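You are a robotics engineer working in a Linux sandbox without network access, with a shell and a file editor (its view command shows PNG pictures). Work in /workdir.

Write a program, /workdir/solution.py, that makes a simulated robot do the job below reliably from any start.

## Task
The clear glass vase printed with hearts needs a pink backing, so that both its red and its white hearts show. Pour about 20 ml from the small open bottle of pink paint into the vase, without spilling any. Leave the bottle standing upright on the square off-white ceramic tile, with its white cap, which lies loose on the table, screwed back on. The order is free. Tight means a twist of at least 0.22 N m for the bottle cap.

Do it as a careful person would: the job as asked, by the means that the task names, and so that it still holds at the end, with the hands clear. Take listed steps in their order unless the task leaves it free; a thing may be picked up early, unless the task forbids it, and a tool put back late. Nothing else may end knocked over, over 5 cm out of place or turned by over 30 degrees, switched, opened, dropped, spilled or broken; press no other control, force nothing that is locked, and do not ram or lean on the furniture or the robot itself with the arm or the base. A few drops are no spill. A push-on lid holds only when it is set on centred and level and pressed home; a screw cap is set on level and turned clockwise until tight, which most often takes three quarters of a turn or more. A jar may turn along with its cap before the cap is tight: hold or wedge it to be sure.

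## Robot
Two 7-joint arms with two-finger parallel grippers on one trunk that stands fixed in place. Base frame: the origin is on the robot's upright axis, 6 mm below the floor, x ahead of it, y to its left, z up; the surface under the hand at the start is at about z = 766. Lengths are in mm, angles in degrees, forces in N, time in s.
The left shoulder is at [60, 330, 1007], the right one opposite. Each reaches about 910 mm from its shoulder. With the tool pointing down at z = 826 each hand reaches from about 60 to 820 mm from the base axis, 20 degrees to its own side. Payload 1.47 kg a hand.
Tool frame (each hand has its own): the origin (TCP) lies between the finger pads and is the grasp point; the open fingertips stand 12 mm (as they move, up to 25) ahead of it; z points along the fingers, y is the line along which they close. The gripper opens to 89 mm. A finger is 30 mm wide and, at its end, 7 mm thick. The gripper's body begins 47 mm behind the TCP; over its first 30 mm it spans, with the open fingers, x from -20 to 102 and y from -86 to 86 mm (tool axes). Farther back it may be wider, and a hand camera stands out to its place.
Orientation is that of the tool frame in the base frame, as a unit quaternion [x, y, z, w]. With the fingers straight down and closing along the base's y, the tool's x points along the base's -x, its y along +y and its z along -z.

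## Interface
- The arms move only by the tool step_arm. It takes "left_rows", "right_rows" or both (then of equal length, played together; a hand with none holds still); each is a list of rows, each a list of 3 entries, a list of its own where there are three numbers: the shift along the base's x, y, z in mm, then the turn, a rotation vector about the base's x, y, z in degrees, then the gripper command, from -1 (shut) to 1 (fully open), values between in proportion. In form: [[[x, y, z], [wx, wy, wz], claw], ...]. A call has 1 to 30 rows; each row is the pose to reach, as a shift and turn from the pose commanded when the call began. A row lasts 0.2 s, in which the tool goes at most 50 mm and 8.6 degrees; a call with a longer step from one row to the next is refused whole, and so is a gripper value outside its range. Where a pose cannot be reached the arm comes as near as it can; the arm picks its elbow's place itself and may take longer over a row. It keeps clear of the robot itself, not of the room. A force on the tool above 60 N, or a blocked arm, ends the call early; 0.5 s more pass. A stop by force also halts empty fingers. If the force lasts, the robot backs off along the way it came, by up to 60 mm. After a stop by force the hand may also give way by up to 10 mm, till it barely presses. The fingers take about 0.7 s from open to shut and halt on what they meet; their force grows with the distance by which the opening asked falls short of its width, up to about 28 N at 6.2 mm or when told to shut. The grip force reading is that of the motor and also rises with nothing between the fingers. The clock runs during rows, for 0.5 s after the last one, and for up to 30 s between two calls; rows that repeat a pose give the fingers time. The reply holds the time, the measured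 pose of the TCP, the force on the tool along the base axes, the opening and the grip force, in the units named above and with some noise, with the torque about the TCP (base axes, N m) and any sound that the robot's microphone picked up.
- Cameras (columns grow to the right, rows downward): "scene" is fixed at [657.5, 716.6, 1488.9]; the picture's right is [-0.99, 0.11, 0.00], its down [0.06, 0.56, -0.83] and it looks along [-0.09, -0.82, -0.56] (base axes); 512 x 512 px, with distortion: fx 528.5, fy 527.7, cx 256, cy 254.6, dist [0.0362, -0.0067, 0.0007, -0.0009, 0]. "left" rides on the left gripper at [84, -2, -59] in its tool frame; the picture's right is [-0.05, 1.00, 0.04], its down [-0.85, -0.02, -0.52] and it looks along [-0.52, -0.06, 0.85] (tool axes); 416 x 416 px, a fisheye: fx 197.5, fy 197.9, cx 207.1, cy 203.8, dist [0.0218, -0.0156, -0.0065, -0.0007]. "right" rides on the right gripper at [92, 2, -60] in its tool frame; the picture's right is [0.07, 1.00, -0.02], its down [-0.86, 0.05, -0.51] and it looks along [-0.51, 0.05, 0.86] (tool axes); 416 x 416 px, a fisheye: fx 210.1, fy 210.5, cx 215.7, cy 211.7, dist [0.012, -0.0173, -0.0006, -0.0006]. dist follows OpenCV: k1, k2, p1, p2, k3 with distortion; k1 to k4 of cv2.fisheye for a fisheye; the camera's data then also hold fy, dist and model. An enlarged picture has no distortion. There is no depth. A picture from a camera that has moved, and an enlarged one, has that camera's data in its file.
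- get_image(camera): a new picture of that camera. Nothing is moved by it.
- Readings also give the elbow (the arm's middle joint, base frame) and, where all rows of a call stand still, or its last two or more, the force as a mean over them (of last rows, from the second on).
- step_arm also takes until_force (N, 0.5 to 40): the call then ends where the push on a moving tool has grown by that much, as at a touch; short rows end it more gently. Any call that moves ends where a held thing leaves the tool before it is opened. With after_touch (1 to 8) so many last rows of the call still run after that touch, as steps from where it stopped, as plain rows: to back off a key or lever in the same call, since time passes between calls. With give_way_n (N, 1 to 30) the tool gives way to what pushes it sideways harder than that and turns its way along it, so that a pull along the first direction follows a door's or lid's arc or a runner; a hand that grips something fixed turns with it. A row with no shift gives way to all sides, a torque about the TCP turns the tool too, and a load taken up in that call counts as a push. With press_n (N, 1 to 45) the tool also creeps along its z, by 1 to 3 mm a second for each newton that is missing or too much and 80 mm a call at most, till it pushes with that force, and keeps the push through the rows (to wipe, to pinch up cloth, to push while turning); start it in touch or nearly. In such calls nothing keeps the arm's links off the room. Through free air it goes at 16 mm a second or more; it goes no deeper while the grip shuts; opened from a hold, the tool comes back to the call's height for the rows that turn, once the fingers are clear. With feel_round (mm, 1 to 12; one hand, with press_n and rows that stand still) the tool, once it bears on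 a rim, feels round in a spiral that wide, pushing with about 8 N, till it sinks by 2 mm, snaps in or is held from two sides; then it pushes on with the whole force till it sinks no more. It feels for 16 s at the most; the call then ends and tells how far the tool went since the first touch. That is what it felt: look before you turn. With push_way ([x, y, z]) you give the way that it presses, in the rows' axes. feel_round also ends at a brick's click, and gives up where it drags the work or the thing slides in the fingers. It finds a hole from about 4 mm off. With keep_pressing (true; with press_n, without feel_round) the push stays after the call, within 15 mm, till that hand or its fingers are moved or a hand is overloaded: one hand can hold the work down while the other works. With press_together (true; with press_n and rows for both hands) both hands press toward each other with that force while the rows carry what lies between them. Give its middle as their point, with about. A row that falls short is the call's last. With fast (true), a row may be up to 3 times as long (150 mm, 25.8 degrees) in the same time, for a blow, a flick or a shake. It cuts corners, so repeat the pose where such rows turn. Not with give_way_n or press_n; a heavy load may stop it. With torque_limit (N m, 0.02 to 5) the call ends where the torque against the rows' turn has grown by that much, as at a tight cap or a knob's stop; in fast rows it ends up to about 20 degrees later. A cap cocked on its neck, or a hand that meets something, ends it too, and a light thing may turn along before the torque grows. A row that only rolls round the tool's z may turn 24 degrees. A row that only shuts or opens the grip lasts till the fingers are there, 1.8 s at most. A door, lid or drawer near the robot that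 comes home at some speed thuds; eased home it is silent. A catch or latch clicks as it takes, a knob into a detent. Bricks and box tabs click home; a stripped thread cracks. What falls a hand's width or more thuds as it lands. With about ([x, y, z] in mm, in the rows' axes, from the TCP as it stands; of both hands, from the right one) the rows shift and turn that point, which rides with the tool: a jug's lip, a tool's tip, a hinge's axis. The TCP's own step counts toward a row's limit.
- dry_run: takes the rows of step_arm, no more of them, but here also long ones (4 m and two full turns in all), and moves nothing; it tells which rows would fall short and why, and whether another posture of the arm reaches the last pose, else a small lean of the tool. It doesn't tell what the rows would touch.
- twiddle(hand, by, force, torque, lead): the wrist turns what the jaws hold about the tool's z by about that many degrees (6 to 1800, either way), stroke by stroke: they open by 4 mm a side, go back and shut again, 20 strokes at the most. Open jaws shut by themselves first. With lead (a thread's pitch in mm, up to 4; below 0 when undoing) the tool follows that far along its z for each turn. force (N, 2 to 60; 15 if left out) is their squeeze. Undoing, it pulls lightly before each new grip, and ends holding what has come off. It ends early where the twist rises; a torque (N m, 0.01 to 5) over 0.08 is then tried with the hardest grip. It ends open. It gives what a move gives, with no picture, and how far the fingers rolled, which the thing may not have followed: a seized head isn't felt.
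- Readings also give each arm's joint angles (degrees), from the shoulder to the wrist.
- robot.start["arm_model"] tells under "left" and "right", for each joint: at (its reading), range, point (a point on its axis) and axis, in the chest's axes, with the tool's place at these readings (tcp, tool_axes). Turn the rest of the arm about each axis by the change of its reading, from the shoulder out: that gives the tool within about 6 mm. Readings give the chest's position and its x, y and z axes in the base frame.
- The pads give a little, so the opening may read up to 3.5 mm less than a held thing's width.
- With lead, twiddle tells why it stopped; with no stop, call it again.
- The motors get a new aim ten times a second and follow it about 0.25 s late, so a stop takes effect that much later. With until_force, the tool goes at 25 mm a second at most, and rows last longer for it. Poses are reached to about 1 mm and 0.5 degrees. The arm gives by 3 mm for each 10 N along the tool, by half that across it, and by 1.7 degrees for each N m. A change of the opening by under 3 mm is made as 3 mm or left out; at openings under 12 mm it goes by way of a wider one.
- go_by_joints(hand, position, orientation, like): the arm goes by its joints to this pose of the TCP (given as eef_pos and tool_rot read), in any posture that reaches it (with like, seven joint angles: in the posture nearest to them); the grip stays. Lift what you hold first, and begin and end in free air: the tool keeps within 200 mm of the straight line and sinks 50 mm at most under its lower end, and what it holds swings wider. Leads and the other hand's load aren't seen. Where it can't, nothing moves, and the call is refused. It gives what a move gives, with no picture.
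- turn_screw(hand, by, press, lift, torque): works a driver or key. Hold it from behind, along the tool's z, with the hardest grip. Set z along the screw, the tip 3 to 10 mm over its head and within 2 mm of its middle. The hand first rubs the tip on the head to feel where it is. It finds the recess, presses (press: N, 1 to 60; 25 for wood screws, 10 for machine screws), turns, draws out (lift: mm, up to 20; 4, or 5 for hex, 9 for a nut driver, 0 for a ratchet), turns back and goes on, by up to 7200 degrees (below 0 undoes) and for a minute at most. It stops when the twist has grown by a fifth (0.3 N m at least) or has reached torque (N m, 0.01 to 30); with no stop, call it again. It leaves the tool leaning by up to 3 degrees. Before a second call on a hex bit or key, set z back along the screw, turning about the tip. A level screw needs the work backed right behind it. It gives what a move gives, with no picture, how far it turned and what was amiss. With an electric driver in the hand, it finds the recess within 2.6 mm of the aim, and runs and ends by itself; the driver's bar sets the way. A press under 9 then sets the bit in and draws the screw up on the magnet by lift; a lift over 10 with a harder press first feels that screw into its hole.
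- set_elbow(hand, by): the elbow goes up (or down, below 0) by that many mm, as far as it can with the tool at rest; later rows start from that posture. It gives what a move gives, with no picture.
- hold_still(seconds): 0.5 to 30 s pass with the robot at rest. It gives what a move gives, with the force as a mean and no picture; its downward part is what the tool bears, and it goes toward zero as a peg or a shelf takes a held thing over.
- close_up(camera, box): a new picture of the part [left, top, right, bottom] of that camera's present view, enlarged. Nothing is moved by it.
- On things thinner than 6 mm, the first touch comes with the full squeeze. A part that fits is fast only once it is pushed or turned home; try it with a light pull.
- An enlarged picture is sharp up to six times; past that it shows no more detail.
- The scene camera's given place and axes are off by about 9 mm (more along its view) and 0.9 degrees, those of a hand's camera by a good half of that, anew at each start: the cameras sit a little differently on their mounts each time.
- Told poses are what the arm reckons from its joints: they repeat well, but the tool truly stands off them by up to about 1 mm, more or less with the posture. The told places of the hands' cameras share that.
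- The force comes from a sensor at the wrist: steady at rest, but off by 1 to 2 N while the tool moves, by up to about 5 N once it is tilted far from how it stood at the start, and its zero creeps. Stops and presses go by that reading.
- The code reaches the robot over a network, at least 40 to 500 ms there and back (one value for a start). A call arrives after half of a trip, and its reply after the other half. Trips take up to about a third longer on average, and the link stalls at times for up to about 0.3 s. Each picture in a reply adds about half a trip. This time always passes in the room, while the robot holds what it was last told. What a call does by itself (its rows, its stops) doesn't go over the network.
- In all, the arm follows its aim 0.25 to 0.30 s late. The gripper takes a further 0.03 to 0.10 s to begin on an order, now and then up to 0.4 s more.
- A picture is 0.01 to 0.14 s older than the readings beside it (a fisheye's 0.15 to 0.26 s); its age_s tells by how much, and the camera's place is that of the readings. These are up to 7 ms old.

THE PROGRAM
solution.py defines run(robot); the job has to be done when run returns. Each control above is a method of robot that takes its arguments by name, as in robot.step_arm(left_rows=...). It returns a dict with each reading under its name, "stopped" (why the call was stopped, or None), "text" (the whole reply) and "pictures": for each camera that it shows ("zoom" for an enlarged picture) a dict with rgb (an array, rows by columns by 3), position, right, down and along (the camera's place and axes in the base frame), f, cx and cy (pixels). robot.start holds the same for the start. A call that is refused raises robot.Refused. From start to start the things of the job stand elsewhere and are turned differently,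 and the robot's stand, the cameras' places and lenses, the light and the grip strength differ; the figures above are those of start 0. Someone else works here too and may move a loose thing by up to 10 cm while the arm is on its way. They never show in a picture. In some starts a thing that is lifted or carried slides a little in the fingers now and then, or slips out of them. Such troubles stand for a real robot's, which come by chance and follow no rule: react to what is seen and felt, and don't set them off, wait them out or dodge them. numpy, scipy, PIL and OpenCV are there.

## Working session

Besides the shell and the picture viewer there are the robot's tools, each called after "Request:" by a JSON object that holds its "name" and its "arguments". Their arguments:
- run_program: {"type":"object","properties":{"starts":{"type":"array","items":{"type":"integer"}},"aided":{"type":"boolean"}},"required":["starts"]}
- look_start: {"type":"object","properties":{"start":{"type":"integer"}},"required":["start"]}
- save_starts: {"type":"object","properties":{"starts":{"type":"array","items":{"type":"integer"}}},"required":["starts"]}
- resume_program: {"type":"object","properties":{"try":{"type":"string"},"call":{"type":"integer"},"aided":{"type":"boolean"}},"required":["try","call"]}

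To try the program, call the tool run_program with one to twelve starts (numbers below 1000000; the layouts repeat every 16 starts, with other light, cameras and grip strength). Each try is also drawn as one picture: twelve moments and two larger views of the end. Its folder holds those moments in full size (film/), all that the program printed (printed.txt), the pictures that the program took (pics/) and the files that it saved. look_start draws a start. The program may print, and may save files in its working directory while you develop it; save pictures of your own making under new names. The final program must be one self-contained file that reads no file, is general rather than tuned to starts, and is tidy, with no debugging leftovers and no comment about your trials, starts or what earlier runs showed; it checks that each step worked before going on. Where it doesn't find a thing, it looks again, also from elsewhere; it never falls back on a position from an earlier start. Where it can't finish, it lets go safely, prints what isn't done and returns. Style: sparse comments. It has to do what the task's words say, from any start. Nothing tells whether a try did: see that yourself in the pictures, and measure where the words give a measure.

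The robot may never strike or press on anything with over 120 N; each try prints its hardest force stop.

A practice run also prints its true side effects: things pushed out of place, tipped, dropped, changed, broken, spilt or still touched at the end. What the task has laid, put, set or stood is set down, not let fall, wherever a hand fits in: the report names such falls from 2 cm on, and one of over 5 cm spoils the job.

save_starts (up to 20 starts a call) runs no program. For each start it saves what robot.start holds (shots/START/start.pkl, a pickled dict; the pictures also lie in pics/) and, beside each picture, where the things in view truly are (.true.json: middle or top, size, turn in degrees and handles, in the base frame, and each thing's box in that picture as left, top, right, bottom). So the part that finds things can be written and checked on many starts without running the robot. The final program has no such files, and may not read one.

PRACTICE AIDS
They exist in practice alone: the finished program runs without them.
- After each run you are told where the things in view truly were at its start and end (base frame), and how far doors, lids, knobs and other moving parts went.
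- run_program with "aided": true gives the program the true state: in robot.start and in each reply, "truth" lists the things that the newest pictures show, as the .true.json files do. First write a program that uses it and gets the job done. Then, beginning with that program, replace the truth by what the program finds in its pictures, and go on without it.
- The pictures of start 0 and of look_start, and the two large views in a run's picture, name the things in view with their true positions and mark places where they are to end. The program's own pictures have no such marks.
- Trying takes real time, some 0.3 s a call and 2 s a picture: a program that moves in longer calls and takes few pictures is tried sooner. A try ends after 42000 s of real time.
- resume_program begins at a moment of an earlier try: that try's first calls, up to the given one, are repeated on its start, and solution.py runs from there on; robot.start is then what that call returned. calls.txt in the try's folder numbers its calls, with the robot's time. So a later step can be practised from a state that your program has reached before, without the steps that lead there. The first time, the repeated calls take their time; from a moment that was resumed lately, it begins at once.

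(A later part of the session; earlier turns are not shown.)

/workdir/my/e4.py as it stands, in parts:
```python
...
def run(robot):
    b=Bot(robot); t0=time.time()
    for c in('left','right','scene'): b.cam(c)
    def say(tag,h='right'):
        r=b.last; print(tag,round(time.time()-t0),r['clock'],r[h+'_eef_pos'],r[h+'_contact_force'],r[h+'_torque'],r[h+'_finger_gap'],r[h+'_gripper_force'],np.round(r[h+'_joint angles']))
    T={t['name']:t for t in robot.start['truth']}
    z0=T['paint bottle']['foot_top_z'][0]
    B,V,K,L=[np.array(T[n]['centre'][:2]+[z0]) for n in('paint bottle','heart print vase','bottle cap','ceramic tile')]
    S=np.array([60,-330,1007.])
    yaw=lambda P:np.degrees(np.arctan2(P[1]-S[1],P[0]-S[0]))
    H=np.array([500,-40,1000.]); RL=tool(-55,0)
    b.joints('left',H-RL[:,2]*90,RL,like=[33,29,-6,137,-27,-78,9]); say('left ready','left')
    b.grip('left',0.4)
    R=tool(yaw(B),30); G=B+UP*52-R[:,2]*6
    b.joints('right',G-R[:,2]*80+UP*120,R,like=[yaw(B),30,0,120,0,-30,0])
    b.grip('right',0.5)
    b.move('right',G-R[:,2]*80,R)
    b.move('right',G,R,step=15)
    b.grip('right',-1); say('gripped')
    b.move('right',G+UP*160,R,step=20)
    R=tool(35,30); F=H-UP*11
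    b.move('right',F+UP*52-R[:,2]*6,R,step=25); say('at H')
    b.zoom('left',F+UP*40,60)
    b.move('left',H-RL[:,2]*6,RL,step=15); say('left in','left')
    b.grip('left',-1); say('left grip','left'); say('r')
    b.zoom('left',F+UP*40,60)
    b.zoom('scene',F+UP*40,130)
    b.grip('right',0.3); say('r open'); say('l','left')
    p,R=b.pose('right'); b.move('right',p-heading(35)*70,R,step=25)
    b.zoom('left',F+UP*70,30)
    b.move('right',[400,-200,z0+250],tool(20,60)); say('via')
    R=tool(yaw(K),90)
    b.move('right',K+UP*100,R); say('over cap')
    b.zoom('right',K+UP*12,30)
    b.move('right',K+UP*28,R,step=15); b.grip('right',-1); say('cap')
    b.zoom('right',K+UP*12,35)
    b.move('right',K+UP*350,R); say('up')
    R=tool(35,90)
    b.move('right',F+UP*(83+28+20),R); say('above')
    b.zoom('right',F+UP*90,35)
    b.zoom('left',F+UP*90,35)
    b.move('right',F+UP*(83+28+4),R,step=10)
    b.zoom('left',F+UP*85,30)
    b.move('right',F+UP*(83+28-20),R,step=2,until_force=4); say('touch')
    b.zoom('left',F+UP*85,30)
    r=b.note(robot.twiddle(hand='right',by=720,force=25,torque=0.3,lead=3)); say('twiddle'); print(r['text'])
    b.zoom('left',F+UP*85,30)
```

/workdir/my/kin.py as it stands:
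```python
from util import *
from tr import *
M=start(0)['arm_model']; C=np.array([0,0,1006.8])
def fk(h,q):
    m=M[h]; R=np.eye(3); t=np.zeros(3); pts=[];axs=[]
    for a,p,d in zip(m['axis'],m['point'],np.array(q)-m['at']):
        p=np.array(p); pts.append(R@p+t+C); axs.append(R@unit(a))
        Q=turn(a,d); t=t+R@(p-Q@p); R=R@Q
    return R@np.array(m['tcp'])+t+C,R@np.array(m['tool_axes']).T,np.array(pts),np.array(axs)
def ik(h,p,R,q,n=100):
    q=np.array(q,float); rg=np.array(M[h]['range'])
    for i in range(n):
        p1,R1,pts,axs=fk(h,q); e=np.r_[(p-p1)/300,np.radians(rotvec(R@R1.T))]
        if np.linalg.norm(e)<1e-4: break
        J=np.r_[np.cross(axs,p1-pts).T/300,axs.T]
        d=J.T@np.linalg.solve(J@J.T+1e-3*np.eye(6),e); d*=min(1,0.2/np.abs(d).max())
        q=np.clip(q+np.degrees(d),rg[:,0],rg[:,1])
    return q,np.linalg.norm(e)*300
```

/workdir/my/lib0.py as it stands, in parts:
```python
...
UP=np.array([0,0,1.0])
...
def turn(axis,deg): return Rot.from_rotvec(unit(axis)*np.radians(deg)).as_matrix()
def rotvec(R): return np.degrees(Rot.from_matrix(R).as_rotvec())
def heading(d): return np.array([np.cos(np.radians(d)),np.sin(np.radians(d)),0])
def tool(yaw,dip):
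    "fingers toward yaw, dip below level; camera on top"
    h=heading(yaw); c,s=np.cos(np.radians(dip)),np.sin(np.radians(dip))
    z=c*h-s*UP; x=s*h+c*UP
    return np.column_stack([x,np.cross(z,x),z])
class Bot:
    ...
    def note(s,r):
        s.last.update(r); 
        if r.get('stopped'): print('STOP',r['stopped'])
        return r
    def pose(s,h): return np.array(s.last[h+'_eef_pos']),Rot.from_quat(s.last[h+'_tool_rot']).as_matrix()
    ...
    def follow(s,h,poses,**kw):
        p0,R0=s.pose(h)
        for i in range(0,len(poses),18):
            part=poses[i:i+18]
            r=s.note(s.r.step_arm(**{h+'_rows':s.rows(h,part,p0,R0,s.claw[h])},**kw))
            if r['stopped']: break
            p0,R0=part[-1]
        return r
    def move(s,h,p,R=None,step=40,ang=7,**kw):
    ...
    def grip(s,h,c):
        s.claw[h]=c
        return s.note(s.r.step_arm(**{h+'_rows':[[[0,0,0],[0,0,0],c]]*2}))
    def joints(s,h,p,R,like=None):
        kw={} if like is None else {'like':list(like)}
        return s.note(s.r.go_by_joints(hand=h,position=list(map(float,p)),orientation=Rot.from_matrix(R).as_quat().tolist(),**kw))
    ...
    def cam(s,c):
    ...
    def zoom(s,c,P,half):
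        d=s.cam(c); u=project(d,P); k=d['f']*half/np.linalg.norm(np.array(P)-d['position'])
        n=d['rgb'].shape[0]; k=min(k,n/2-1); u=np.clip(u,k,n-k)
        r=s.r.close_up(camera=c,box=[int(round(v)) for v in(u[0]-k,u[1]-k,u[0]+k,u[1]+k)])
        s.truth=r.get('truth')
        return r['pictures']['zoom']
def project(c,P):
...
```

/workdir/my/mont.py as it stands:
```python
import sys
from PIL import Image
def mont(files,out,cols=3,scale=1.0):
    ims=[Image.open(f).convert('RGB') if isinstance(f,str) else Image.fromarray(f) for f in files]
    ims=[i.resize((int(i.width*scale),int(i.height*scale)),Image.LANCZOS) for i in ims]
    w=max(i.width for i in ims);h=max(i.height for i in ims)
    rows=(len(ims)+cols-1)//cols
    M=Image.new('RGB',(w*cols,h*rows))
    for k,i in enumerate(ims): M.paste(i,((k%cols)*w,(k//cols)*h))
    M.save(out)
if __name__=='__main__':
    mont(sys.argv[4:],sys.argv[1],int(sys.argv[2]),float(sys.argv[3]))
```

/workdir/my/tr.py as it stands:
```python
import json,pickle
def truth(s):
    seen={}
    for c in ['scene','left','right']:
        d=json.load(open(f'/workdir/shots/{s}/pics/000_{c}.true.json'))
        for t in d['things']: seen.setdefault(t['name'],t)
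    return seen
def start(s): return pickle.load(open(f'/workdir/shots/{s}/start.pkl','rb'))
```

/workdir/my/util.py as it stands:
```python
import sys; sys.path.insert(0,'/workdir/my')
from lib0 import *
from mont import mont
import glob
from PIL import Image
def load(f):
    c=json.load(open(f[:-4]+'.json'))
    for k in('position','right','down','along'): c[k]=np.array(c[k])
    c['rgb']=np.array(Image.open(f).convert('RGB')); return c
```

Request:
{"name": "run_program", "arguments": {"starts": [35], "aided": true}}

```text
start 35: the program ran to its end; ended at 72 s after 33 calls; force stops 0; side effects: paint pink/cap is still touched; pressed on wallx+ with the arm or base; picture: runs/007_start35/film.png
truly, at the start (base frame, mm): paint bottle middle [625.0, -165.0, 797.0], turned 160.0 degrees; heart print vase middle [805.0, -98.0, 829.0], turned 82.0 degrees; ceramic tile middle [598.0, 48.0, 759.0], turned 115.0 degrees; string art plaque middle [629.0, -394.0, 916.0], turned 175.0 degrees; bottle cap middle [484.0, -169.0, 768.0], turned -88.0 degrees; butterfly box lid middle [655.0, -424.0, 842.0], turned to -0.0 degrees (shut 0.0, open 115.0); butterfly box flap middle [652.0, -350.0, 812.0], turned to -0.0 degrees (shut 0.0, open 95.0)
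truly, at the end (base frame, mm): paint bottle middle [633.0, -165.0, 797.0], turned 163.0 degrees; heart print vase middle [805.0, -98.0, 829.0], turned 82.0 degrees; ceramic tile middle [598.0, 48.0, 759.0], turned 115.0 degrees; bottle cap middle [500.0, -40.0, 1027.0], turned 131.0 degrees; gem bowl middle [753.0, 147.0, 795.0], turned -140.0 degrees; string art plaque middle [629.0, -394.0, 916.0], turned 175.0 degrees; butterfly box flap middle [652.0, -350.0, 812.0], turned to -0.0 degrees (shut 0.0, open 95.0); paint brush middle [695.0, -317.0, 760.0], turned 0.0 degrees; teaspoon middle [665.0, 262.0, 763.0], turned 1.0 degrees; butterfly box lid middle [655.0, -424.0, 842.0], turned to -0.0 degrees (shut 0.0, open 115.0)
truly, parts that move: butterfly box lid turns from 0 (shut) to 115 (open) degrees: -0 at the start, -0 to -0 on the way, -0 at the end; butterfly box flap turns from 0 (shut) to 95 (open) degrees: -0 at the start, -0 to -0 on the way, -0 at the end; bead case lid turns from 0 (shut) to 130 (open) degrees: -0 at the start, -0 to -0 on the way, -0 at the end; rose print box flap turns from 0 (shut) to 95 (open) degrees: 0 at the start, 0 to 0 on the way, 0 at the end
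 -82.]
left grip 26 25.3 [496.4, -35.2, 999.8] [0.5, -0.1, 0.5] [0.04, 0.03, -0.07] 0.0 21.6 [142. -85. -94. 146.  -6. -53. -82.]
r 26 25.3 [495.5, -43.7, 1043.6] [-1.3, 0.1, 0.7] [-0.03, -0.02, -0.13] 0.0 20.5 [ 32. -13.  -3. 151. -15. -18.  11.]
r open 29 28.0 [495.5, -43.7, 1043.6] [-1.6, 0.2, 0.9] [-0.06, -0.03, -0.16] 58.1 0.0 [ 32. -13.  -3. 151. -15. -18.  11.]
l 29 28.0 [496.4, -35.2, 999.8] [0.6, -0.2, 0.6] [0.06, 0.03, -0.07] 0.0 22.9 [142. -85. -94. 146.  -6. -53. -82.]
STOP stopped in row 3 (right hand): the arm was blocked (forearm on something outside); the commanded pose is now the measured one
MISS right [105.5  24.2] [ 400. -200. 1006.] [33.8, -33.5, -5.9, 163.0, -17.2, -1.0, 13.2]
via 33 33.6 [429.2, -100.6, 1025.7] [-1.2, 0.4, 0.9] [-0.08, -0.03, -0.13] 58.1 0.1 [ 34. -34.  -6. 163. -17.  -1.  13.]
over cap 36 36.1 [484.0, -168.9, 856.3] [0.1, -0.7, 0.0] [0.12, 0.01, -0.01] 58.1 0.0 [ 42.   6. -22. 130.   4.  45.  -3.]
cap 39 39.9 [483.9, -169.3, 783.7] [-0.2, 0.1, 0.0] [0.01, -0.06, -0.01] 26.6 27.4 [ 40.  16. -19. 132.   9.  33.  -6.]
up 43 43.0 [483.1, -168.9, 1106.1] [0.0, -0.3, -0.3] [0.06, -0.01, -0.01] 26.3 28.1 [ 40.  -5. -18.  99.  -1.  86.   1.]
above 46 44.7 [501.0, -39.9, 1121.0] [0.0, 0.0, -0.1] [0.0, 0.0, 0.0] 26.3 27.8 [ 49.  12. -19.  78.   4.  91.  -4.]
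touch 54 50.7 [500.5, -40.3, 1080.7] [0.2, -0.6, 0.4] [0.11, 0.03, -0.01] 26.3 27.6 [ 49.  10. -18.  86.   3.  84.  -4.]
STOP the grip shut on nothing
twiddle 85 71.5 [500.4, -39.9, 1076.1] [0.2, -0.6, -0.3] [0.11, 0.04, 0.0] 0.0 22.7 [ 41.  10.  -9.  88.   1.  82. -22.]
clock: 71.5
left_eef_pos: [495.2, -36.2, 1000.2]
left_tool_rot: [0.627, -0.326, 0.628, 0.325]
left_contact_force: [0.5, 0.1, 0.5]
left_mean force: [0.41, -0.03, 0.56]
left_torque: [0.05, 0.03, -0.09]
left_finger_gap: 0.0
left_gripper_force: 21.9
left_joint angles: [141.8, -84.8, -94.3, 146.2, -5.8, -53.4, -81.7]
left_elbow: [322.1, 469.1, 1030.1]
right_eef_pos: [500.4, -39.9, 1076.1]
right_tool_rot: [0.887, 0.461, 0.004, 0.0]
right_contact_force: [0.2, -0.6, -0.3]
right_mean force: [0.29, -0.61, -0.1]
right_torque: [0.11, 0.04, 0.0]
right_finger_gap: 0.0
right_gripper_force: 22.7
right_joint angles: [41.3, 9.6, -8.9, 87.6, 1.4, 82.5, -22.5]
right_elbow: [139.8, -270.1, 1287.1]
chest position: [0.1, 0.0, 1006.9]
chest axes: [[1.0, 0.0, 0.0], [0.0, 1.0, 0.0], [0.0, 0.0, 1.0]]
hardest press of base, trunk or arm so far: 115 N
stops so far: 1
fingers rolled: 160.0
strokes: 2
stopped: the grip shut on nothing
```

```bash
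cd /workdir; head -8 runs/007_start35/printed.txt; ls runs/007_start35/film; python3 -c "
from PIL import Image; print(Image.open('runs/007_start35/film.png').size)"
```

```text
left ready 3 3.8 [447.7, 33.3, 999.7] [0.4, 0.0, 0.6] [0.06, 0.04, -0.07] 88.8 0.0 [124. -86. -94. 162.  -7. -52. -83.]
gripped 12 16.3 [619.5, -166.7, 811.3] [-1.8, 0.6, 0.1] [-0.04, -0.12, -0.16] 31.1 27.1 [ 22.  39.  -6. 136.  -2. -55.   5.]
STOP stopped in row 6 (right hand): the held thing left the tool; the commanded pose is now the measured one
MISS right [54.4  0.2] [ 620. -166.  971.] [22.3, 18.0, -6.7, 141.8, -1.8, -39.6, 3.1]
at H 21 21.0 [495.2, -43.5, 1043.8] [-1.5, 0.4, 0.7] [-0.04, -0.04, -0.16] 0.0 21.4 [ 32. -13.  -3. 151. -15. -18.  11.]
left in 25 23.7 [496.9, -35.6, 999.9] [0.4, 0.0, 0.5] [0.04, 0.03, -0.07] 62.2 0.1 [141. -85. -94. 146.  -6. -52. -82.]
left grip 26 25.3 [496.4, -35.2, 999.8] [0.5, -0.1, 0.5] [0.04, 0.03, -0.07] 0.0 21.6 [142. -85. -94. 146.  -6. -53. -82.]
r 26 25.3 [495.5, -43.7, 1043.6] [-1.3, 0.1, 0.7] [-0.03, -0.02, -0.13] 0.0 20.5 [ 32. -13.  -3. 151. -15. -18.  11.]
00_0s.png
01_5s.png
02_11s.png
03_16s.png
04_21s.png
05_28s.png
06_34s.png
07_40s.png
08_45s.png
09_51s.png
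10_71s.png
11_72s.png
(1280, 1000)
```

View /workdir/runs/007_start35/film.png

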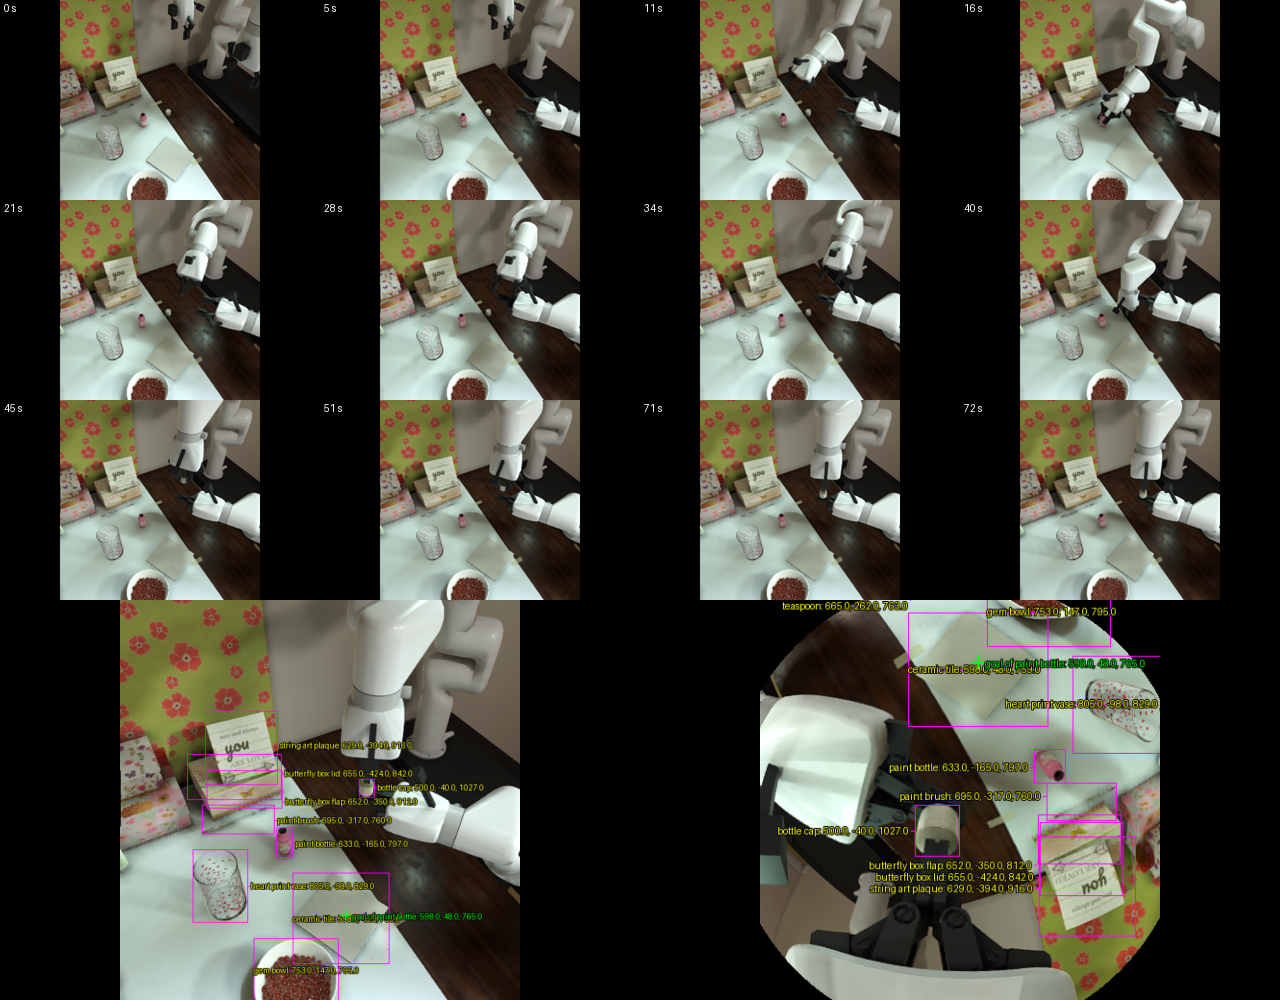

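```bash
cd /workdir; python3 - <<'E'
s=open('my/e4.py').read()
s=s.replace("H=np.array([500,-40,1000.]); RL=tool(-55,0)","H=np.array([560,-70,z0+230.]); RL=tool(-60,0); PARK=np.array([560,110,z0+230.])")
s=s.replace("b.joints('left',H-RL[:,2]*90,RL,like=[33,29,-6,137,-27,-78,9])","b.joints('left',PARK,tool(-35,0),like=[22,29,0,137,-10,-78,5])")
s=s.replace("R=tool(35,30)","R=tool(30,30)").replace("tool(35,90)","tool(30,90)")
s=s.replace("""    b.zoom('left',F+UP*40,60)
    b.move('left',H-RL""","""    b.move('left',H-RL[:,2]*80,RL)
    b.zoom('left',F+UP*40,60)
    b.move('left',H-RL""")
s=s.replace("p-heading(35)*70","p+UP*70")
s=s.replace("    b.move('right',[400,-200,z0+250],tool(20,60)); say('via')\n","    pl,Rl=b.pose('left'); b.move('left',PARK,tool(-35,0),step=25)\n    b.move('right',K+UP*250,tool(yaw(K),90)); say('via')\n")
s=s.replace("    R=tool(30,90)\n","    b.move('left',pl,Rl,step=25); say('left back','left')\n    R=tool(30,90)\n")
s=s.replace("np.round(r[h+'_joint angles']))","np.round(r[h+'_joint angles']),r[h+'_elbow'])")
s=s.replace("print(r['text'])","print(r['text'].split('chest axes')[1])")
open('my/e4.py','w').write(s)
E
cat my/lib0.py my/e4.py > solution.py
```

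```text
(no output)
```

Request:
{"name": "run_program", "arguments": {"starts": [1], "aided": true}}

```text
start 1: the program ran to its end; ended at 98 s after 36 calls; force stops 0; side effects: paint pink is still touched; picture: runs/008_start1/film.png
truly, at the start (base frame, mm): paint bottle middle [720.0, -84.0, 797.0], turned 165.0 degrees; heart print vase middle [816.0, -155.0, 829.0], turned 35.0 degrees; ceramic tile middle [542.0, -43.0, 759.0], turned 108.0 degrees; bottle cap middle [443.0, -193.0, 768.0], turned -114.0 degrees; string art plaque middle [589.0, -412.0, 919.0], turned 171.0 degrees
truly, at the end (base frame, mm): paint bottle middle [557.0, -66.0, 1013.0], turned 156.0 degrees; heart print vase middle [816.0, -155.0, 829.0], turned 35.0 degrees; ceramic tile middle [542.0, -43.0, 759.0], turned 108.0 degrees; bottle cap middle [558.0, -66.0, 1055.0], turned -34.0 degrees; gem bowl middle [757.0, 137.0, 795.0], turned -136.0 degrees; butterfly box flap middle [615.0, -370.0, 812.0], turned to -0.0 degrees (shut 0.0, open 95.0); string art plaque middle [589.0, -412.0, 919.0], turned 171.0 degrees; paint brush middle [646.0, -337.0, 760.0], turned -11.0 degrees; teaspoon middle [637.0, 237.0, 763.0], turned 0.0 degrees; butterfly box lid middle [612.0, -444.0, 842.0], turned to -0.0 degrees (shut 0.0, open 115.0); LED tea light middle [885.0, 86.0, 773.0], turned -69.0 degrees; butterfly box middle [612.0, -442.0, 798.0], turned 178.0 degrees
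truly, parts that move: butterfly box flap turns from 0 (shut) to 95 (open) degrees: -0 at the start, -0 to -0 on the way, -0 at the end; butterfly box lid turns from 0 (shut) to 115 (open) degrees: -0 at the start, -0 to -0 on the way, -0 at the end; rose print box flap turns from 0 (shut) to 95 (open) degrees: 0 at the start, 0 to 0 on the way, 0 at the end
6.] [327.0, 459.0, 979.0]
left grip 26 24.2 [557.4, -64.5, 986.1] [-1.2, 3.3, -1.4] [-0.23, -0.21, -0.23] 32.4 27.9 [-36.  96.  90. 132.   0. -36. -96.] [326.1, 460.1, 977.9]
r 26 24.2 [555.6, -72.6, 1029.9] [-0.4, -1.7, -0.7] [0.06, 0.26, 0.47] 31.2 27.5 [ 26.  -4.  -4. 144. -21. -21.  16.] [90.0, -320.0, 1303.1]
r open 29 26.0 [555.6, -72.6, 1029.8] [0.8, 0.4, -0.1] [-0.02, 0.08, 0.02] 57.2 0.2 [ 26.  -4.  -4. 144. -21. -21.  16.] [90.0, -320.0, 1303.1]
l 29 26.0 [556.9, -64.8, 985.9] [-2.7, 1.5, -1.3] [-0.09, -0.09, 0.18] 32.4 28.0 [-36.  96.  90. 132.   0. -36. -96.] [326.1, 460.0, 979.0]
STOP stopped in row 6 (right hand): the arm was blocked (forearm on something outside); the commanded pose is now the measured one
MISS right [82.2 26.5] [ 443. -193. 1006.] [60.8, -23.6, -34.1, 132.9, -19.2, 41.9, 13.6]
via 37 32.4 [494.0, -140.5, 1043.5] [0.5, -0.3, -0.5] [0.05, 0.06, 0.03] 57.6 0.1 [ 61. -24. -34. 133. -19.  42.  14.] [47.8, -412.0, 1293.1]
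over cap 39 34.2 [442.4, -193.9, 855.2] [0.0, 0.1, -0.6] [-0.02, 0.02, 0.0] 57.2 0.1 [ 62.  -3. -42. 140.  -3.  43.   2.] [101.9, -326.0, 1302.0]
cap 43 37.9 [443.7, -192.6, 784.8] [0.1, 0.4, 0.1] [-0.05, 0.01, 0.0] 26.8 27.5 [ 63.  11. -42. 142.  14.  31. -10.] [133.9, -261.0, 1287.0]
up 47 40.5 [442.9, -192.5, 1106.6] [0.0, 0.2, -0.3] [-0.01, 0.0, -0.01] 26.8 27.5 [ 64. -17. -37. 108. -10.  86.  10.] [66.9, -386.1, 1298.9]
left back 50 42.8 [556.3, -65.1, 986.0] [-2.9, 1.4, -1.6] [-0.13, -0.11, 0.21] 32.4 27.9 [-36.  94.  89. 132.  -1. -36. -94.] [327.1, 460.1, 984.9]
above 53 44.6 [560.5, -69.9, 1105.2] [0.2, 0.2, -0.2] [-0.02, 0.04, 0.0] 26.8 27.8 [ 57.  24. -42.  68.  16.  93. -12.] [174.0, -220.0, 1259.0]
STOP stopped in row 7 (right hand): the force on the tool changed by as much as was asked; the commanded pose now lies on the row's line, as far along as the tool got
MISS right [17.1  0.2] [ 560.  -70. 1066.] [58.6, 22.5, -41.9, 74.3, 14.7, 88.5, -11.5]
touch 59 48.2 [559.9, -70.1, 1083.1] [0.3, 0.0, 1.2] [-0.07, 0.03, 0.0] 26.8 27.7 [ 59.  22. -42.  74.  15.  88. -12.] [167.0, -222.1, 1263.1]
STOP the twist at the wrist rose to the torque asked for
twiddle 118 98.0 [560.8, -68.2, 1079.0] [0.2, 0.0, -0.1] [-0.01, 0.03, -0.01] 40.0 0.1 [ 39.  20. -16.  73.   6.  89.  48.] [184.0, -246.9, 1263.8]
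: [[1.0, 0.0, 0.0], [0.0, 1.0, 0.0], [0.0, 0.0, 1.0]]
hardest press of base, trunk or arm so far: 65 N
stops so far: 1
fingers rolled: 630.0
strokes: 6
stopped: the twist at the wrist rose to the torque asked for
```

```bash
cd /workdir/my; head -4 ../runs/008_start1/printed.txt; python3 - <<'E'
from util import *
from tr import *
fs=sorted(glob.glob('../runs/008_start1/pics/*zoom.png'))
mont([cv2.resize(load(f)['rgb'],(416,416)) for f in fs],'a.png',4,0.85)
out=[]
for s in range(16):
    d=start(s); z0=truth(s)['paint bottle']['foot_top_z'][0]
    X,Y=np.meshgrid(np.arange(0,1200,3.),np.arange(400,-800,-3.))
    c=d['pictures']['right']
    u=project(c,np.stack([X,Y,X*0+z0],-1)).astype(np.float32)
    im=cv2.remap(c['rgb'],u[...,0],u[...,1],cv2.INTER_LINEAR); im=(255*(im/255.)**0.7).astype(np.uint8)
    for x in range(0,1200,100):
        for y in range(-700,400,100): cv2.circle(im,(int(x/3),int((400-y)/3)),2 if y==-500 else 1,(0,255,255),-1)
    e=d['right_elbow']; cv2.putText(im,f'{s} {e[0]:.0f} {e[1]:.0f}',(5,20),0,0.6,(255,255,0),2)
    out.append(im)
mont(out,'b.png',4,1)
E
```

```text
left ready 3 3.9 [559.7, 110.2, 986.3] [-2.8, 1.5, -1.2] [-0.04, -0.15, -0.01] 88.8 0.1 [-55.  98.  89. 150.  -2. -61. -97.] [271.0, 536.9, 966.8]
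gripped 12 15.1 [715.4, -85.6, 812.1] [0.5, 0.2, -0.2] [-0.02, 0.02, -0.02] 31.2 28.2 [ 29.  49. -11. 111.  -5. -39.  11.] [288.1, -216.2, 1160.9]
at H 18 19.4 [555.7, -72.8, 1029.9] [0.7, 0.2, -0.7] [0.0, 0.07, 0.03] 31.2 28.3 [ 26.  -4.  -4. 144. -21. -21.  15.] [90.0, -320.1, 1302.9]
left in 24 22.8 [556.9, -64.9, 986.0] [-2.6, 1.3, -1.5] [-0.11, -0.11, 0.17] 62.0 0.1 [-36.  95.  90. 132.   1. -36. -96.] [327.0, 459.0, 979.0]
```

View /workdir/my/a.png

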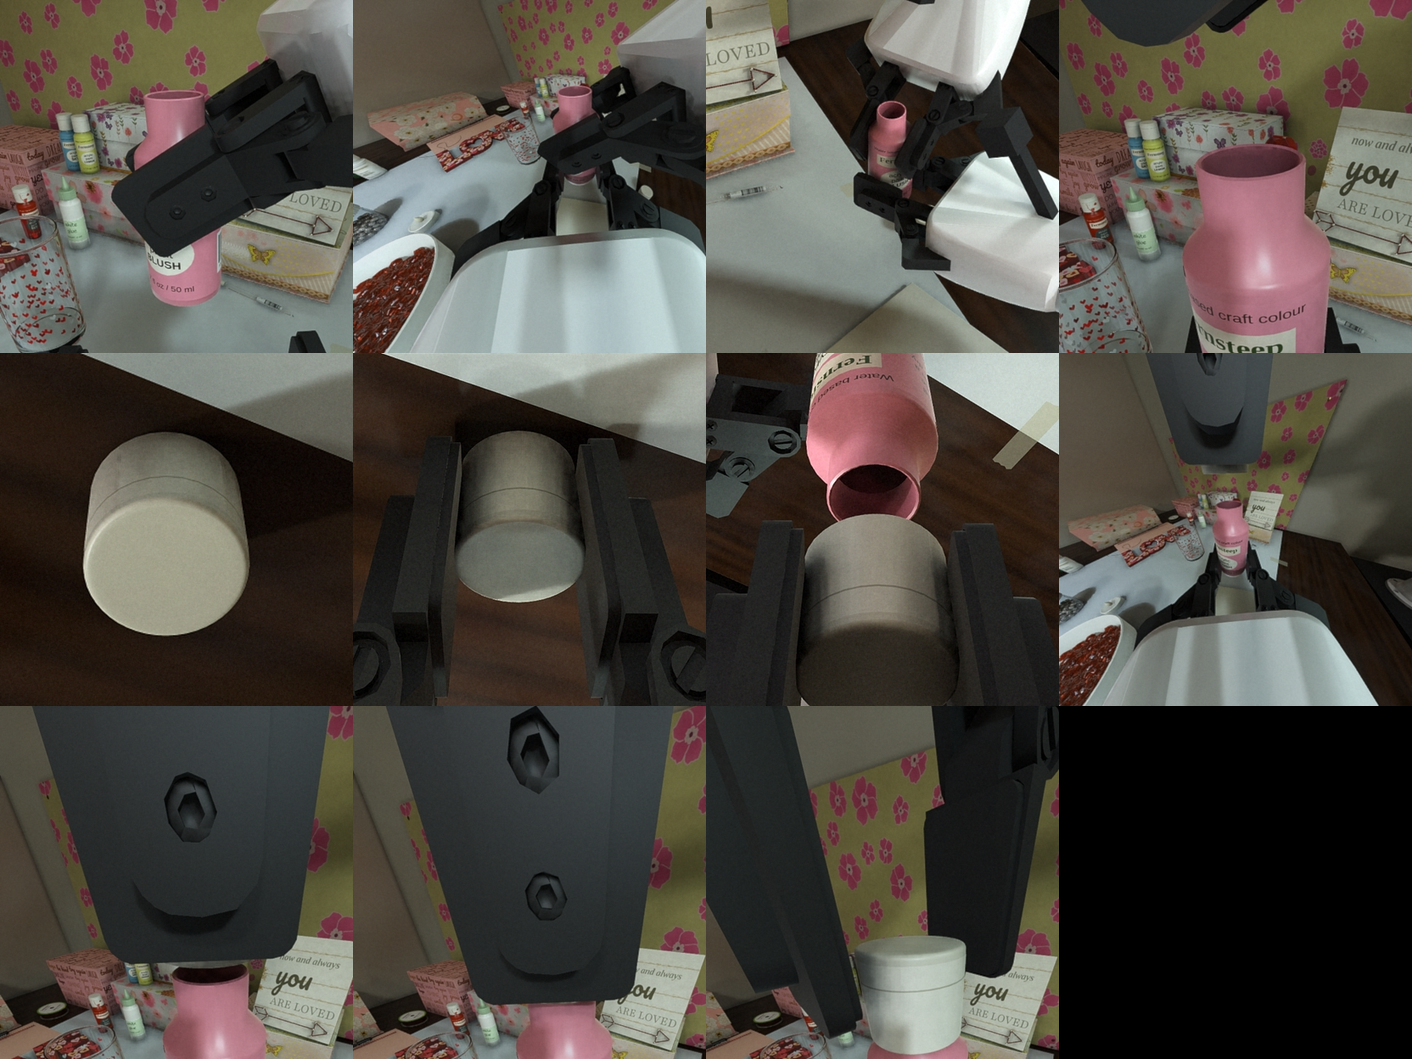

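View /workdir/my/b.png

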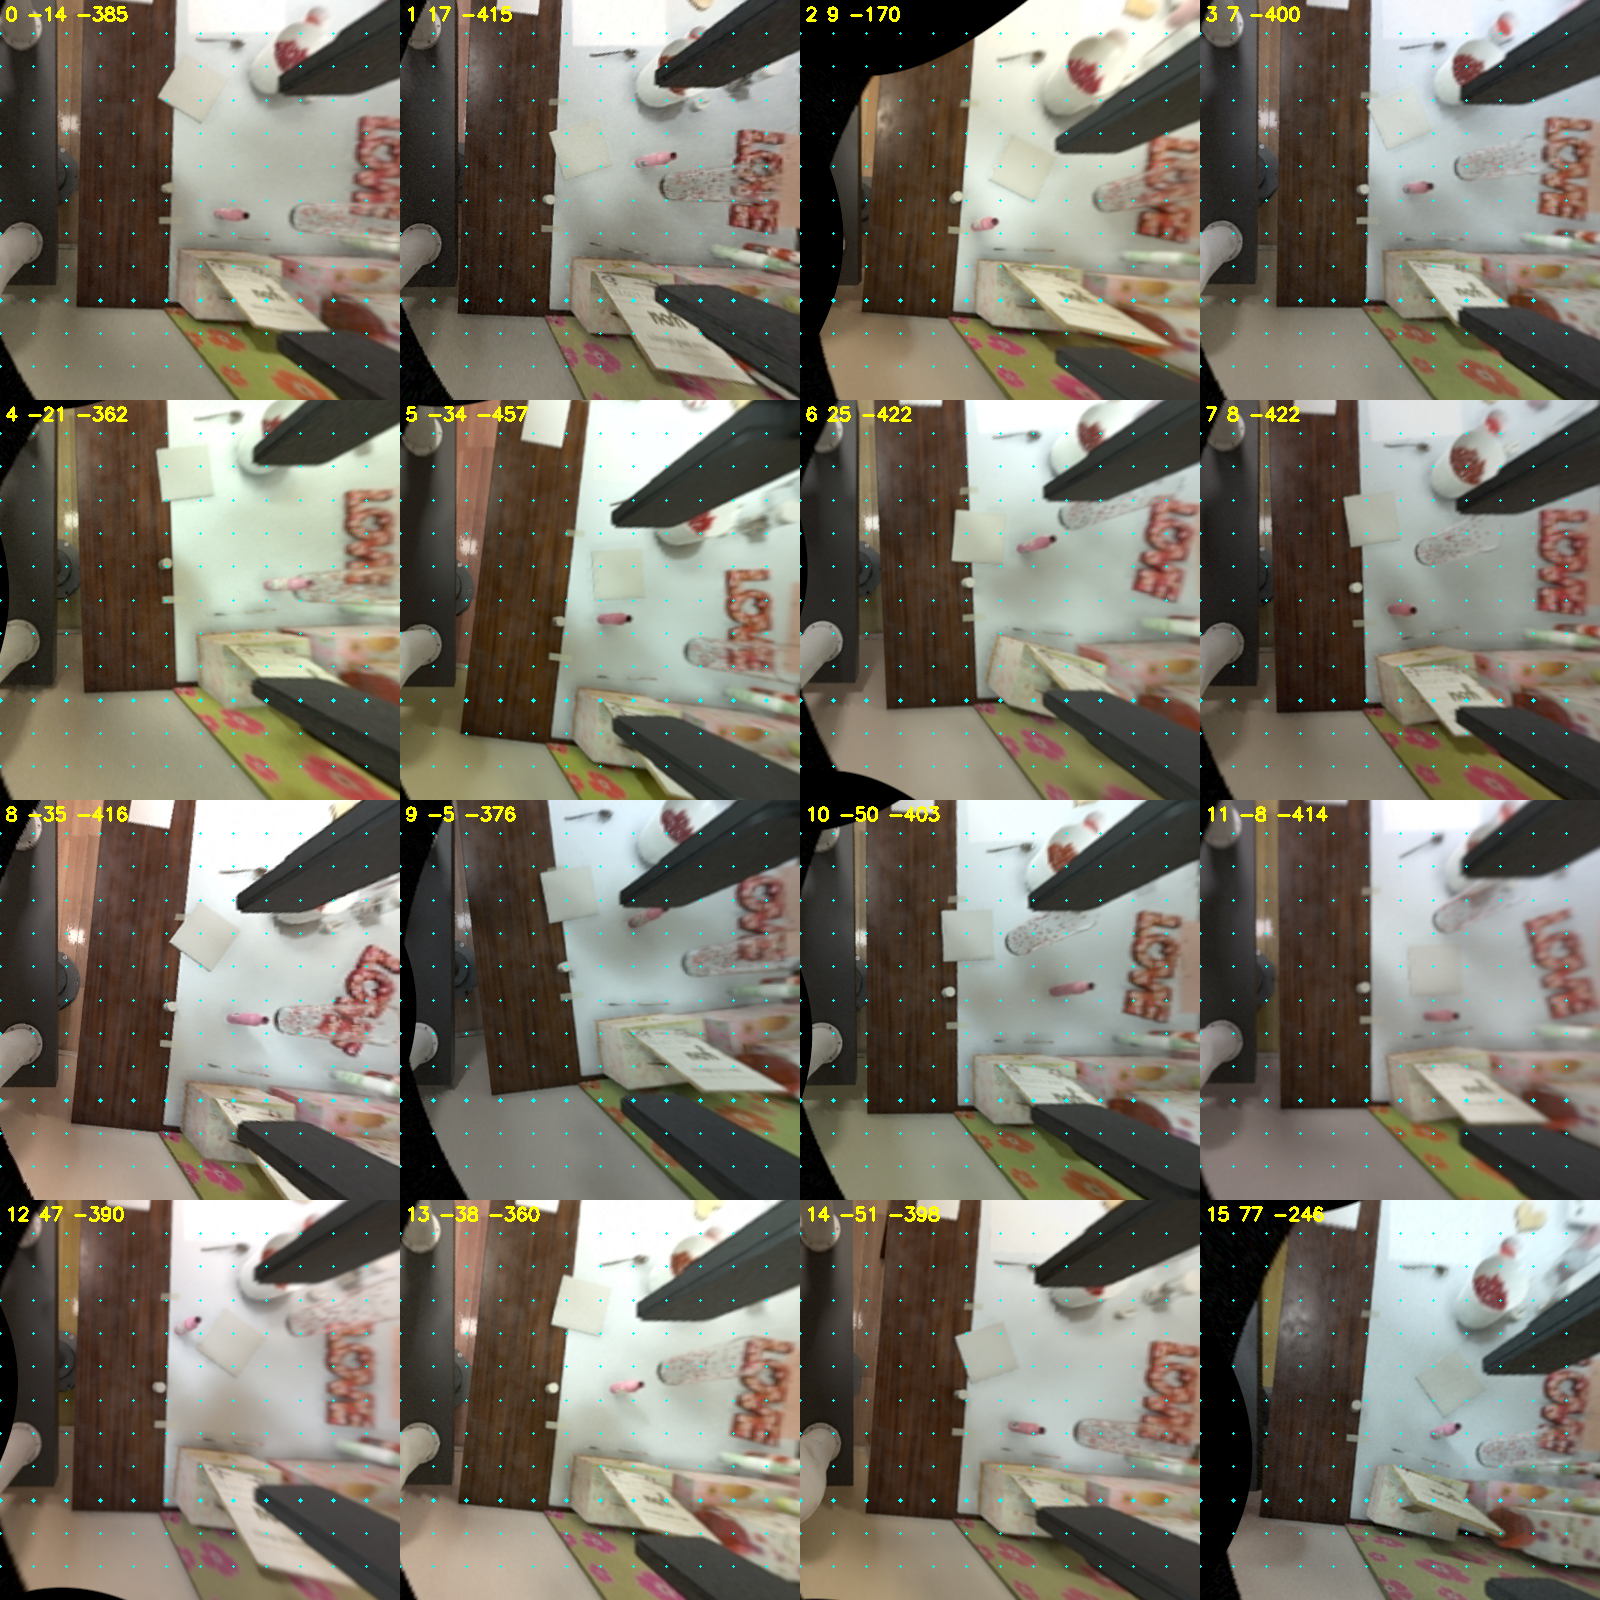

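```bash
cd /workdir/my; cat >> kin.py <<'E'
def track(h,q,p,R,step=10):
    p0,R0=fk(h,q)[:2]; p=np.array(p,float); w=rotvec(R@R0.T)
    n=int(max(1,np.linalg.norm(p-p0)/step,np.linalg.norm(w)/2)); qs=[]
    for k in range(1,n+1):
        q,e=ik(h,p0+(p-p0)*k/n,Rot.from_rotvec(np.radians(w*k/n)).as_matrix()@R0,q); qs.append(q)
    return qs,e
E
python3 - <<'E'
from kin import *
np.set_printoptions(precision=0,suppress=True,linewidth=150)
q=[29,49,-11,111,-5,-39,11]
for p,R,real in [((715.4,-85.6,972),tool(20.4,30),None),((555.7,-72.8,1030),tool(30,30),[26,-4,-4,144,-21,-21,15]),((555.7,-72.8,1100),tool(30,30),None),((494,-140,1043),tool(24,64),[61,-24,-34,133,-19,42,14]),((443,-193,855),tool(19.7,90),[62,-3,-42,140,-3,43,2]),((443,-193,785),tool(19.7,90),[63,11,-42,142,14,31,-10]),((443,-193,1106),tool(19.7,90),[64,-17,-37,108,-10,86,10]),((560,-70,1105),tool(30,90),[57,24,-42,68,16,93,-12])]:
    q=track('right',q,p,R)[0][-1]; print(q,real,fk('right',q)[2][3])
    if real: q=real
q=[18.2, 38.1, -2.7, 95.4, -8.1, -13.7, 8.5]; real=[15.1, 46.8, -11.3, 80.5, -59.5, -14.7, -41.5]
print(track('right',q,*fk('right',real)[:2])[0][-1],real)
for s in (0,2,14,15,18,30,31,32,35): print(s,start(s)['right_joint angles'],start(s)['right_elbow'],start(s)['left_joint angles'],start(s)['left_eef_pos'])
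E
```

```text
[ 27.  26.  -9. 116. -11. -22.  12.] None [ 219. -260. 1248.]
[ 29.  -4.  -7. 144. -18. -21.  13.] [26, -4, -4, 144, -21, -21, 15] [  90. -320. 1303.]
[ 49. -13. -28. 137. -37.  -7.  28.] None [  65. -361. 1303.]
[ 63. -24. -35. 133. -22.  43.  16.] [61, -24, -34, 133, -19, 42, 14] [  51. -414. 1292.]
[ 65.  -3. -45. 139.  -3.  43.   2.] [62, -3, -42, 140, -3, 43, 2] [ 103. -326. 1301.]
[ 61.  11. -40. 142.  13.  31. -10.] [63, 11, -42, 142, 14, 31, -10] [ 135. -265. 1288.]
[ 65. -18. -38. 108. -11.  86.  10.] [64, -17, -37, 108, -10, 86, 10] [  68. -389. 1298.]
[ 56.  24. -41.  69.  15.  93. -11.] [57, 24, -42, 68, 16, 93, -12] [ 174. -221. 1259.]
[ 15.  47. -11.  81. -58. -15. -43.] [15.1, 46.8, -11.3, 80.5, -59.5, -14.7, -41.5]
0 [33.3, -28.2, -6.0, 101.5, -3.0, 106.6, -152.8] [-13.9, -385.0, 1289.9] [44.2, -3.9, 5.1, 72.8, 0.3, 111.0, -130.7] [319.3, 24.4, 1251.7]
2 [-62.2, -42.4, 34.4, 113.4, 23.0, 102.5, 149.9] [9.0, -170.1, 1252.9] [40.9, 0.2, 4.5, 90.5, 0.0, 89.2, -134.5] [392.3, -7.1, 1125.8]
14 [31.8, -36.1, 1.3, 103.8, 0.8, 112.3, -146.9] [-51.1, -398.0, 1275.0] [35.4, -12.3, 11.6, 96.0, 2.5, 96.1, -132.9] [319.6, 27.2, 1170.7]
15 [-75.2, -22.4, 45.4, 91.9, 16.1, 103.6, 151.9] [77.0, -246.0, 1291.9] [37.4, -15.4, 9.0, 102.8, 2.4, 92.3, -133.7] [318.3, 38.4, 1148.4]
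18 [-65.7, -26.1, 41.1, 92.1, 17.5, 107.1, 157.7] [52.8, -231.0, 1288.2] [42.5, -4.3, 8.0, 78.6, 0.6, 105.7, -129.4] [320.4, 6.9, 1223.2]
30 [-82.8, -23.2, 50.6, 92.4, 18.2, 102.0, 149.4] [90.0, -240.9, 1289.0] [43.1, -4.3, 6.1, 74.3, 0.5, 110.0, -130.6] [319.5, 23.4, 1246.3]
31 [-55.1, -24.1, 27.5, 103.2, 11.0, 98.4, 151.9] [36.0, -252.9, 1292.9] [39.3, -4.3, 10.6, 77.1, 0.8, 107.0, -129.9] [320.6, 10.9, 1230.9]
32 [-59.5, -41.8, 34.8, 114.1, 22.9, 101.2, 152.6] [3.0, -174.1, 1254.0] [19.0, 6.6, 16.7, 71.6, -2.1, 102.1, -144.8] [458.6, 64.0, 1193.3]
35 [29.6, -31.3, -13.6, 116.9, -7.0, 93.6, -162.6] [-28.2, -393.9, 1284.0] [41.1, -12.5, -4.0, 96.4, -0.9, 96.1, -142.9] [379.6, 95.7, 1171.0]
```

```bash
cd /workdir; cat > my/e5.py <<'E'
import time
def run(robot):
    b=Bot(robot); t0=time.time()
    for c in('left','right','scene'): b.cam(c)
    T={t['name']:t for t in robot.start['truth']}
    z0=T['paint bottle']['foot_top_z'][0]
    B=np.array(T['paint bottle']['centre'][:2]+[z0]); V=np.array(T['heart print vase']['centre'][:2]+[z0])
    S=np.array([60,-330,1007.])
    yaw=lambda P:np.degrees(np.arctan2(P[1]-S[1],P[0]-S[0]))
    R=tool(yaw(B),30); G=B+UP*52-R[:,2]*6
    yl=np.degrees(np.arctan2(V[1]-330,V[0]-60))-25
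    b.joints('left',V-heading(yl)*270+UP*140,tool(yl,30),like=[10,40,0,100,0,-20,0]); print(b.last['left_joint angles'])
    b.joints('right',G-R[:,2]*80+UP*120,R,like=[yaw(B),30,0,120,0,-30,0])
    b.grip('right',0.5)
    b.move('right',G-R[:,2]*80,R)
    b.move('right',G,R,step=15)
    r=b.grip('right',-1)
    p,R=b.pose('right'); m=R.T@(B+UP*83-p); ax=R.T@UP
    b.move('right',G+UP*170,R,step=20)
    if b.last['right_finger_gap']<25: return
    R0=tool(yaw(V),30)
    pts=[[x,y,z] for x in(-15,15) for y in(-24,24) for z in(24,0,-20)]+[[0,y,-47] for y in(-66,66)]
    e=np.cross(ax,[0,1,0])
    pts+=[m-ax*s+16.5*(np.cos(a)*e+np.sin(a)*np.array([0,1,0])) for s in(83,60,40) for a in np.arange(0,6.28,.4)]
    pts=np.array(pts)
    def pose(th):
        phi=np.degrees(np.arccos((np.cos(np.radians(th))-.25)/.75))
        R=R0@turn([0,0,1],-phi)
        low=((pts-m)@R.T)[:,2].min()
        return V+UP*(146+10-low)-R@m,R
    b.move('right',pose(0)[0]+UP*14,R0,step=20)
    b.zoom('scene',V+UP*10,60); b.zoom('left',V+UP*10,60)
    last=0
    for th in [74,78,80,82,84,86,88,90,92,92,92,50,50,50]:
        b.follow('right',[pose(t) for t in np.linspace(last,th,int(abs(th-last)/4)+2)[1:]]); last=th
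        p,R=b.pose('right')
        b.zoom('left',V+UP*10,60)
        r=b.note(robot.hold_still(seconds=1.5))
        print(th,round(np.degrees(np.arccos((R@ax)[2])),1),r['clock'],r['right_mean force'],round(time.time()-t0))
        b.zoom('left',V+UP*10,60)
        b.zoom('right',p+R@m,22)
        b.zoom('left',p+R@m,45)
    b.follow('right',[pose(t) for t in np.linspace(50,0,12)[1:]])
    b.zoom('scene',V+UP*10,60); b.zoom('left',V+UP*10,60)
    p=G+UP*170; R=tool(yaw(B),30)
    b.move('right',p,R)
    b.move('right',p-UP*60,R@turn([0,0,1],-100),ang=7)
    b.move('right',p-UP*60,R@turn([0,0,1],-170),ang=5)
    b.note(robot.hold_still(seconds=8)); print(time.time()-t0)
    b.zoom('scene',V+UP*10,60); b.zoom('left',V+UP*10,60)
    b.zoom('scene',B,100)
E
cat my/lib0.py my/e5.py > solution.py
```

```text
(no output)
```

Request:
{"name": "run_program", "arguments": {"starts": [3], "aided": true}}

```text
start 3: the program ran to its end; ended at 120 s after 105 calls; force stops 0; side effects: paint pink tipped; spilled 14 ml or g; spilled 14 ml, and the words allow no drop; paint pink is still touched; something was spilt; picture: runs/009_start3/film.png
truly, at the start (base frame, mm): paint bottle middle [625.0, -165.0, 797.0], turned 160.0 degrees; heart print vase middle [805.0, -98.0, 829.0], turned 82.0 degrees; ceramic tile middle [598.0, 48.0, 759.0], turned 115.0 degrees
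truly, at the end (base frame, mm): paint bottle middle [634.0, -163.0, 923.0], turned -109.0 degrees; heart print vase middle [805.0, -98.0, 829.0], turned 82.0 degrees; ceramic tile middle [598.0, 48.0, 759.0], turned 115.0 degrees; gem bowl middle [753.0, 147.0, 795.0], turned -140.0 degrees; teaspoon middle [665.0, 262.0, 763.0], turned 1.0 degrees; bottle cap middle [484.0, -169.0, 768.0], turned -88.0 degrees; butterfly box flap middle [652.0, -350.0, 812.0], turned to -0.0 degrees (shut 0.0, open 95.0); string art plaque middle [629.0, -394.0, 916.0], turned 175.0 degrees; paint brush middle [695.0, -317.0, 760.0], turned 0.0 degrees; butterfly box lid middle [655.0, -424.0, 842.0], turned to -0.0 degrees (shut 0.0, open 115.0); LED tea light middle [902.0, 112.0, 773.0], turned -121.0 degrees; butterfly box middle [655.0, -422.0, 798.0], turned -178.0 degrees; LED tea light middle [914.0, 190.0, 773.0], turned -134.0 degrees; white paper sheet middle [682.0, 401.0, 756.0], its own corners [[538.0, 503.0, 756.0], [547.0, 287.0, 756.0], [826.0, 299.0, 756.0], [816.0, 515.0, 756.0]], 100% lying open; paint dish middle [896.0, 312.0, 769.0], turned -31.0 degrees; round bead case middle [814.0, -458.0, 896.0], turned -91.0 degrees
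truly, parts that move: butterfly box flap turns from 0 (shut) to 95 (open) degrees: -0 at the start, -0 to -0 on the way, -0 at the end; butterfly box lid turns from 0 (shut) to 115 (open) degrees: -0 at the start, -0 to -0 on the way, -0 at the end; bead case lid turns from 0 (shut) to 130 (open) degrees: -0 at the start, -0 to -0 on the way, -0 at the end; rose print box flap turns from 0 (shut) to 95 (open) degrees: 0 at the start, 0 to 0 on the way, 0 at the end
[-53.3, 58.7, 67.6, 124.0, -31.3, -5.3, -39.2]
74 73.9 27.9 [-0.24, 0.04, -0.69] 72
78 77.9 33.1 [-0.32, 0.03, -0.58] 95
80 80.2 38.1 [-0.32, 0.1, -0.67] 110
82 82.2 43.0 [-0.26, 0.19, -0.65] 147
84 84.1 48.0 [-0.12, 0.09, -0.5] 204
86 85.9 53.2 [-0.15, 0.26, -0.41] 270
88 87.8 58.2 [0.02, 0.18, -0.42] 331
90 90.3 63.2 [-0.12, 0.15, -0.66] 401
92 91.9 68.2 [0.04, 0.06, -0.45] 470
92 91.9 73.2 [0.13, -0.01, -0.3] 540
92 92.3 78.3 [0.1, -0.06, -0.32] 598
50 50.1 85.3 [0.1, -0.1, -0.23] 642
50 50.0 90.3 [0.06, -0.14, -0.25] 652
50 50.0 95.3 [0.12, -0.07, -0.21] 662
864.4567592144012
```

```bash
cd /workdir/my; python3 - <<'E'
from util import *
fs=sorted(glob.glob('../runs/009_start3/pics/*zoom.png'))
g=[fs[2+4*i:6+4*i] for i in range(14)]
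idx=(3,4,5,6,7,8,10,13)
L=[g[i][k] for k in (1,2,3) for i in idx]
ims=[cv2.resize(load(f)['rgb'],(416,416)) for f in L]
mont(ims[:8]+[cv2.resize(load(f)['rgb'],(416,416)) for f in fs[-5:-4]+fs[-3:]],'a.png',4,0.85)
mont([i[60:356,60:356] for i in ims[8:16]]+[i[100:396,60:356] for i in ims[16:]],'b.png',8,0.7)
E
```

```text
(no output)
```

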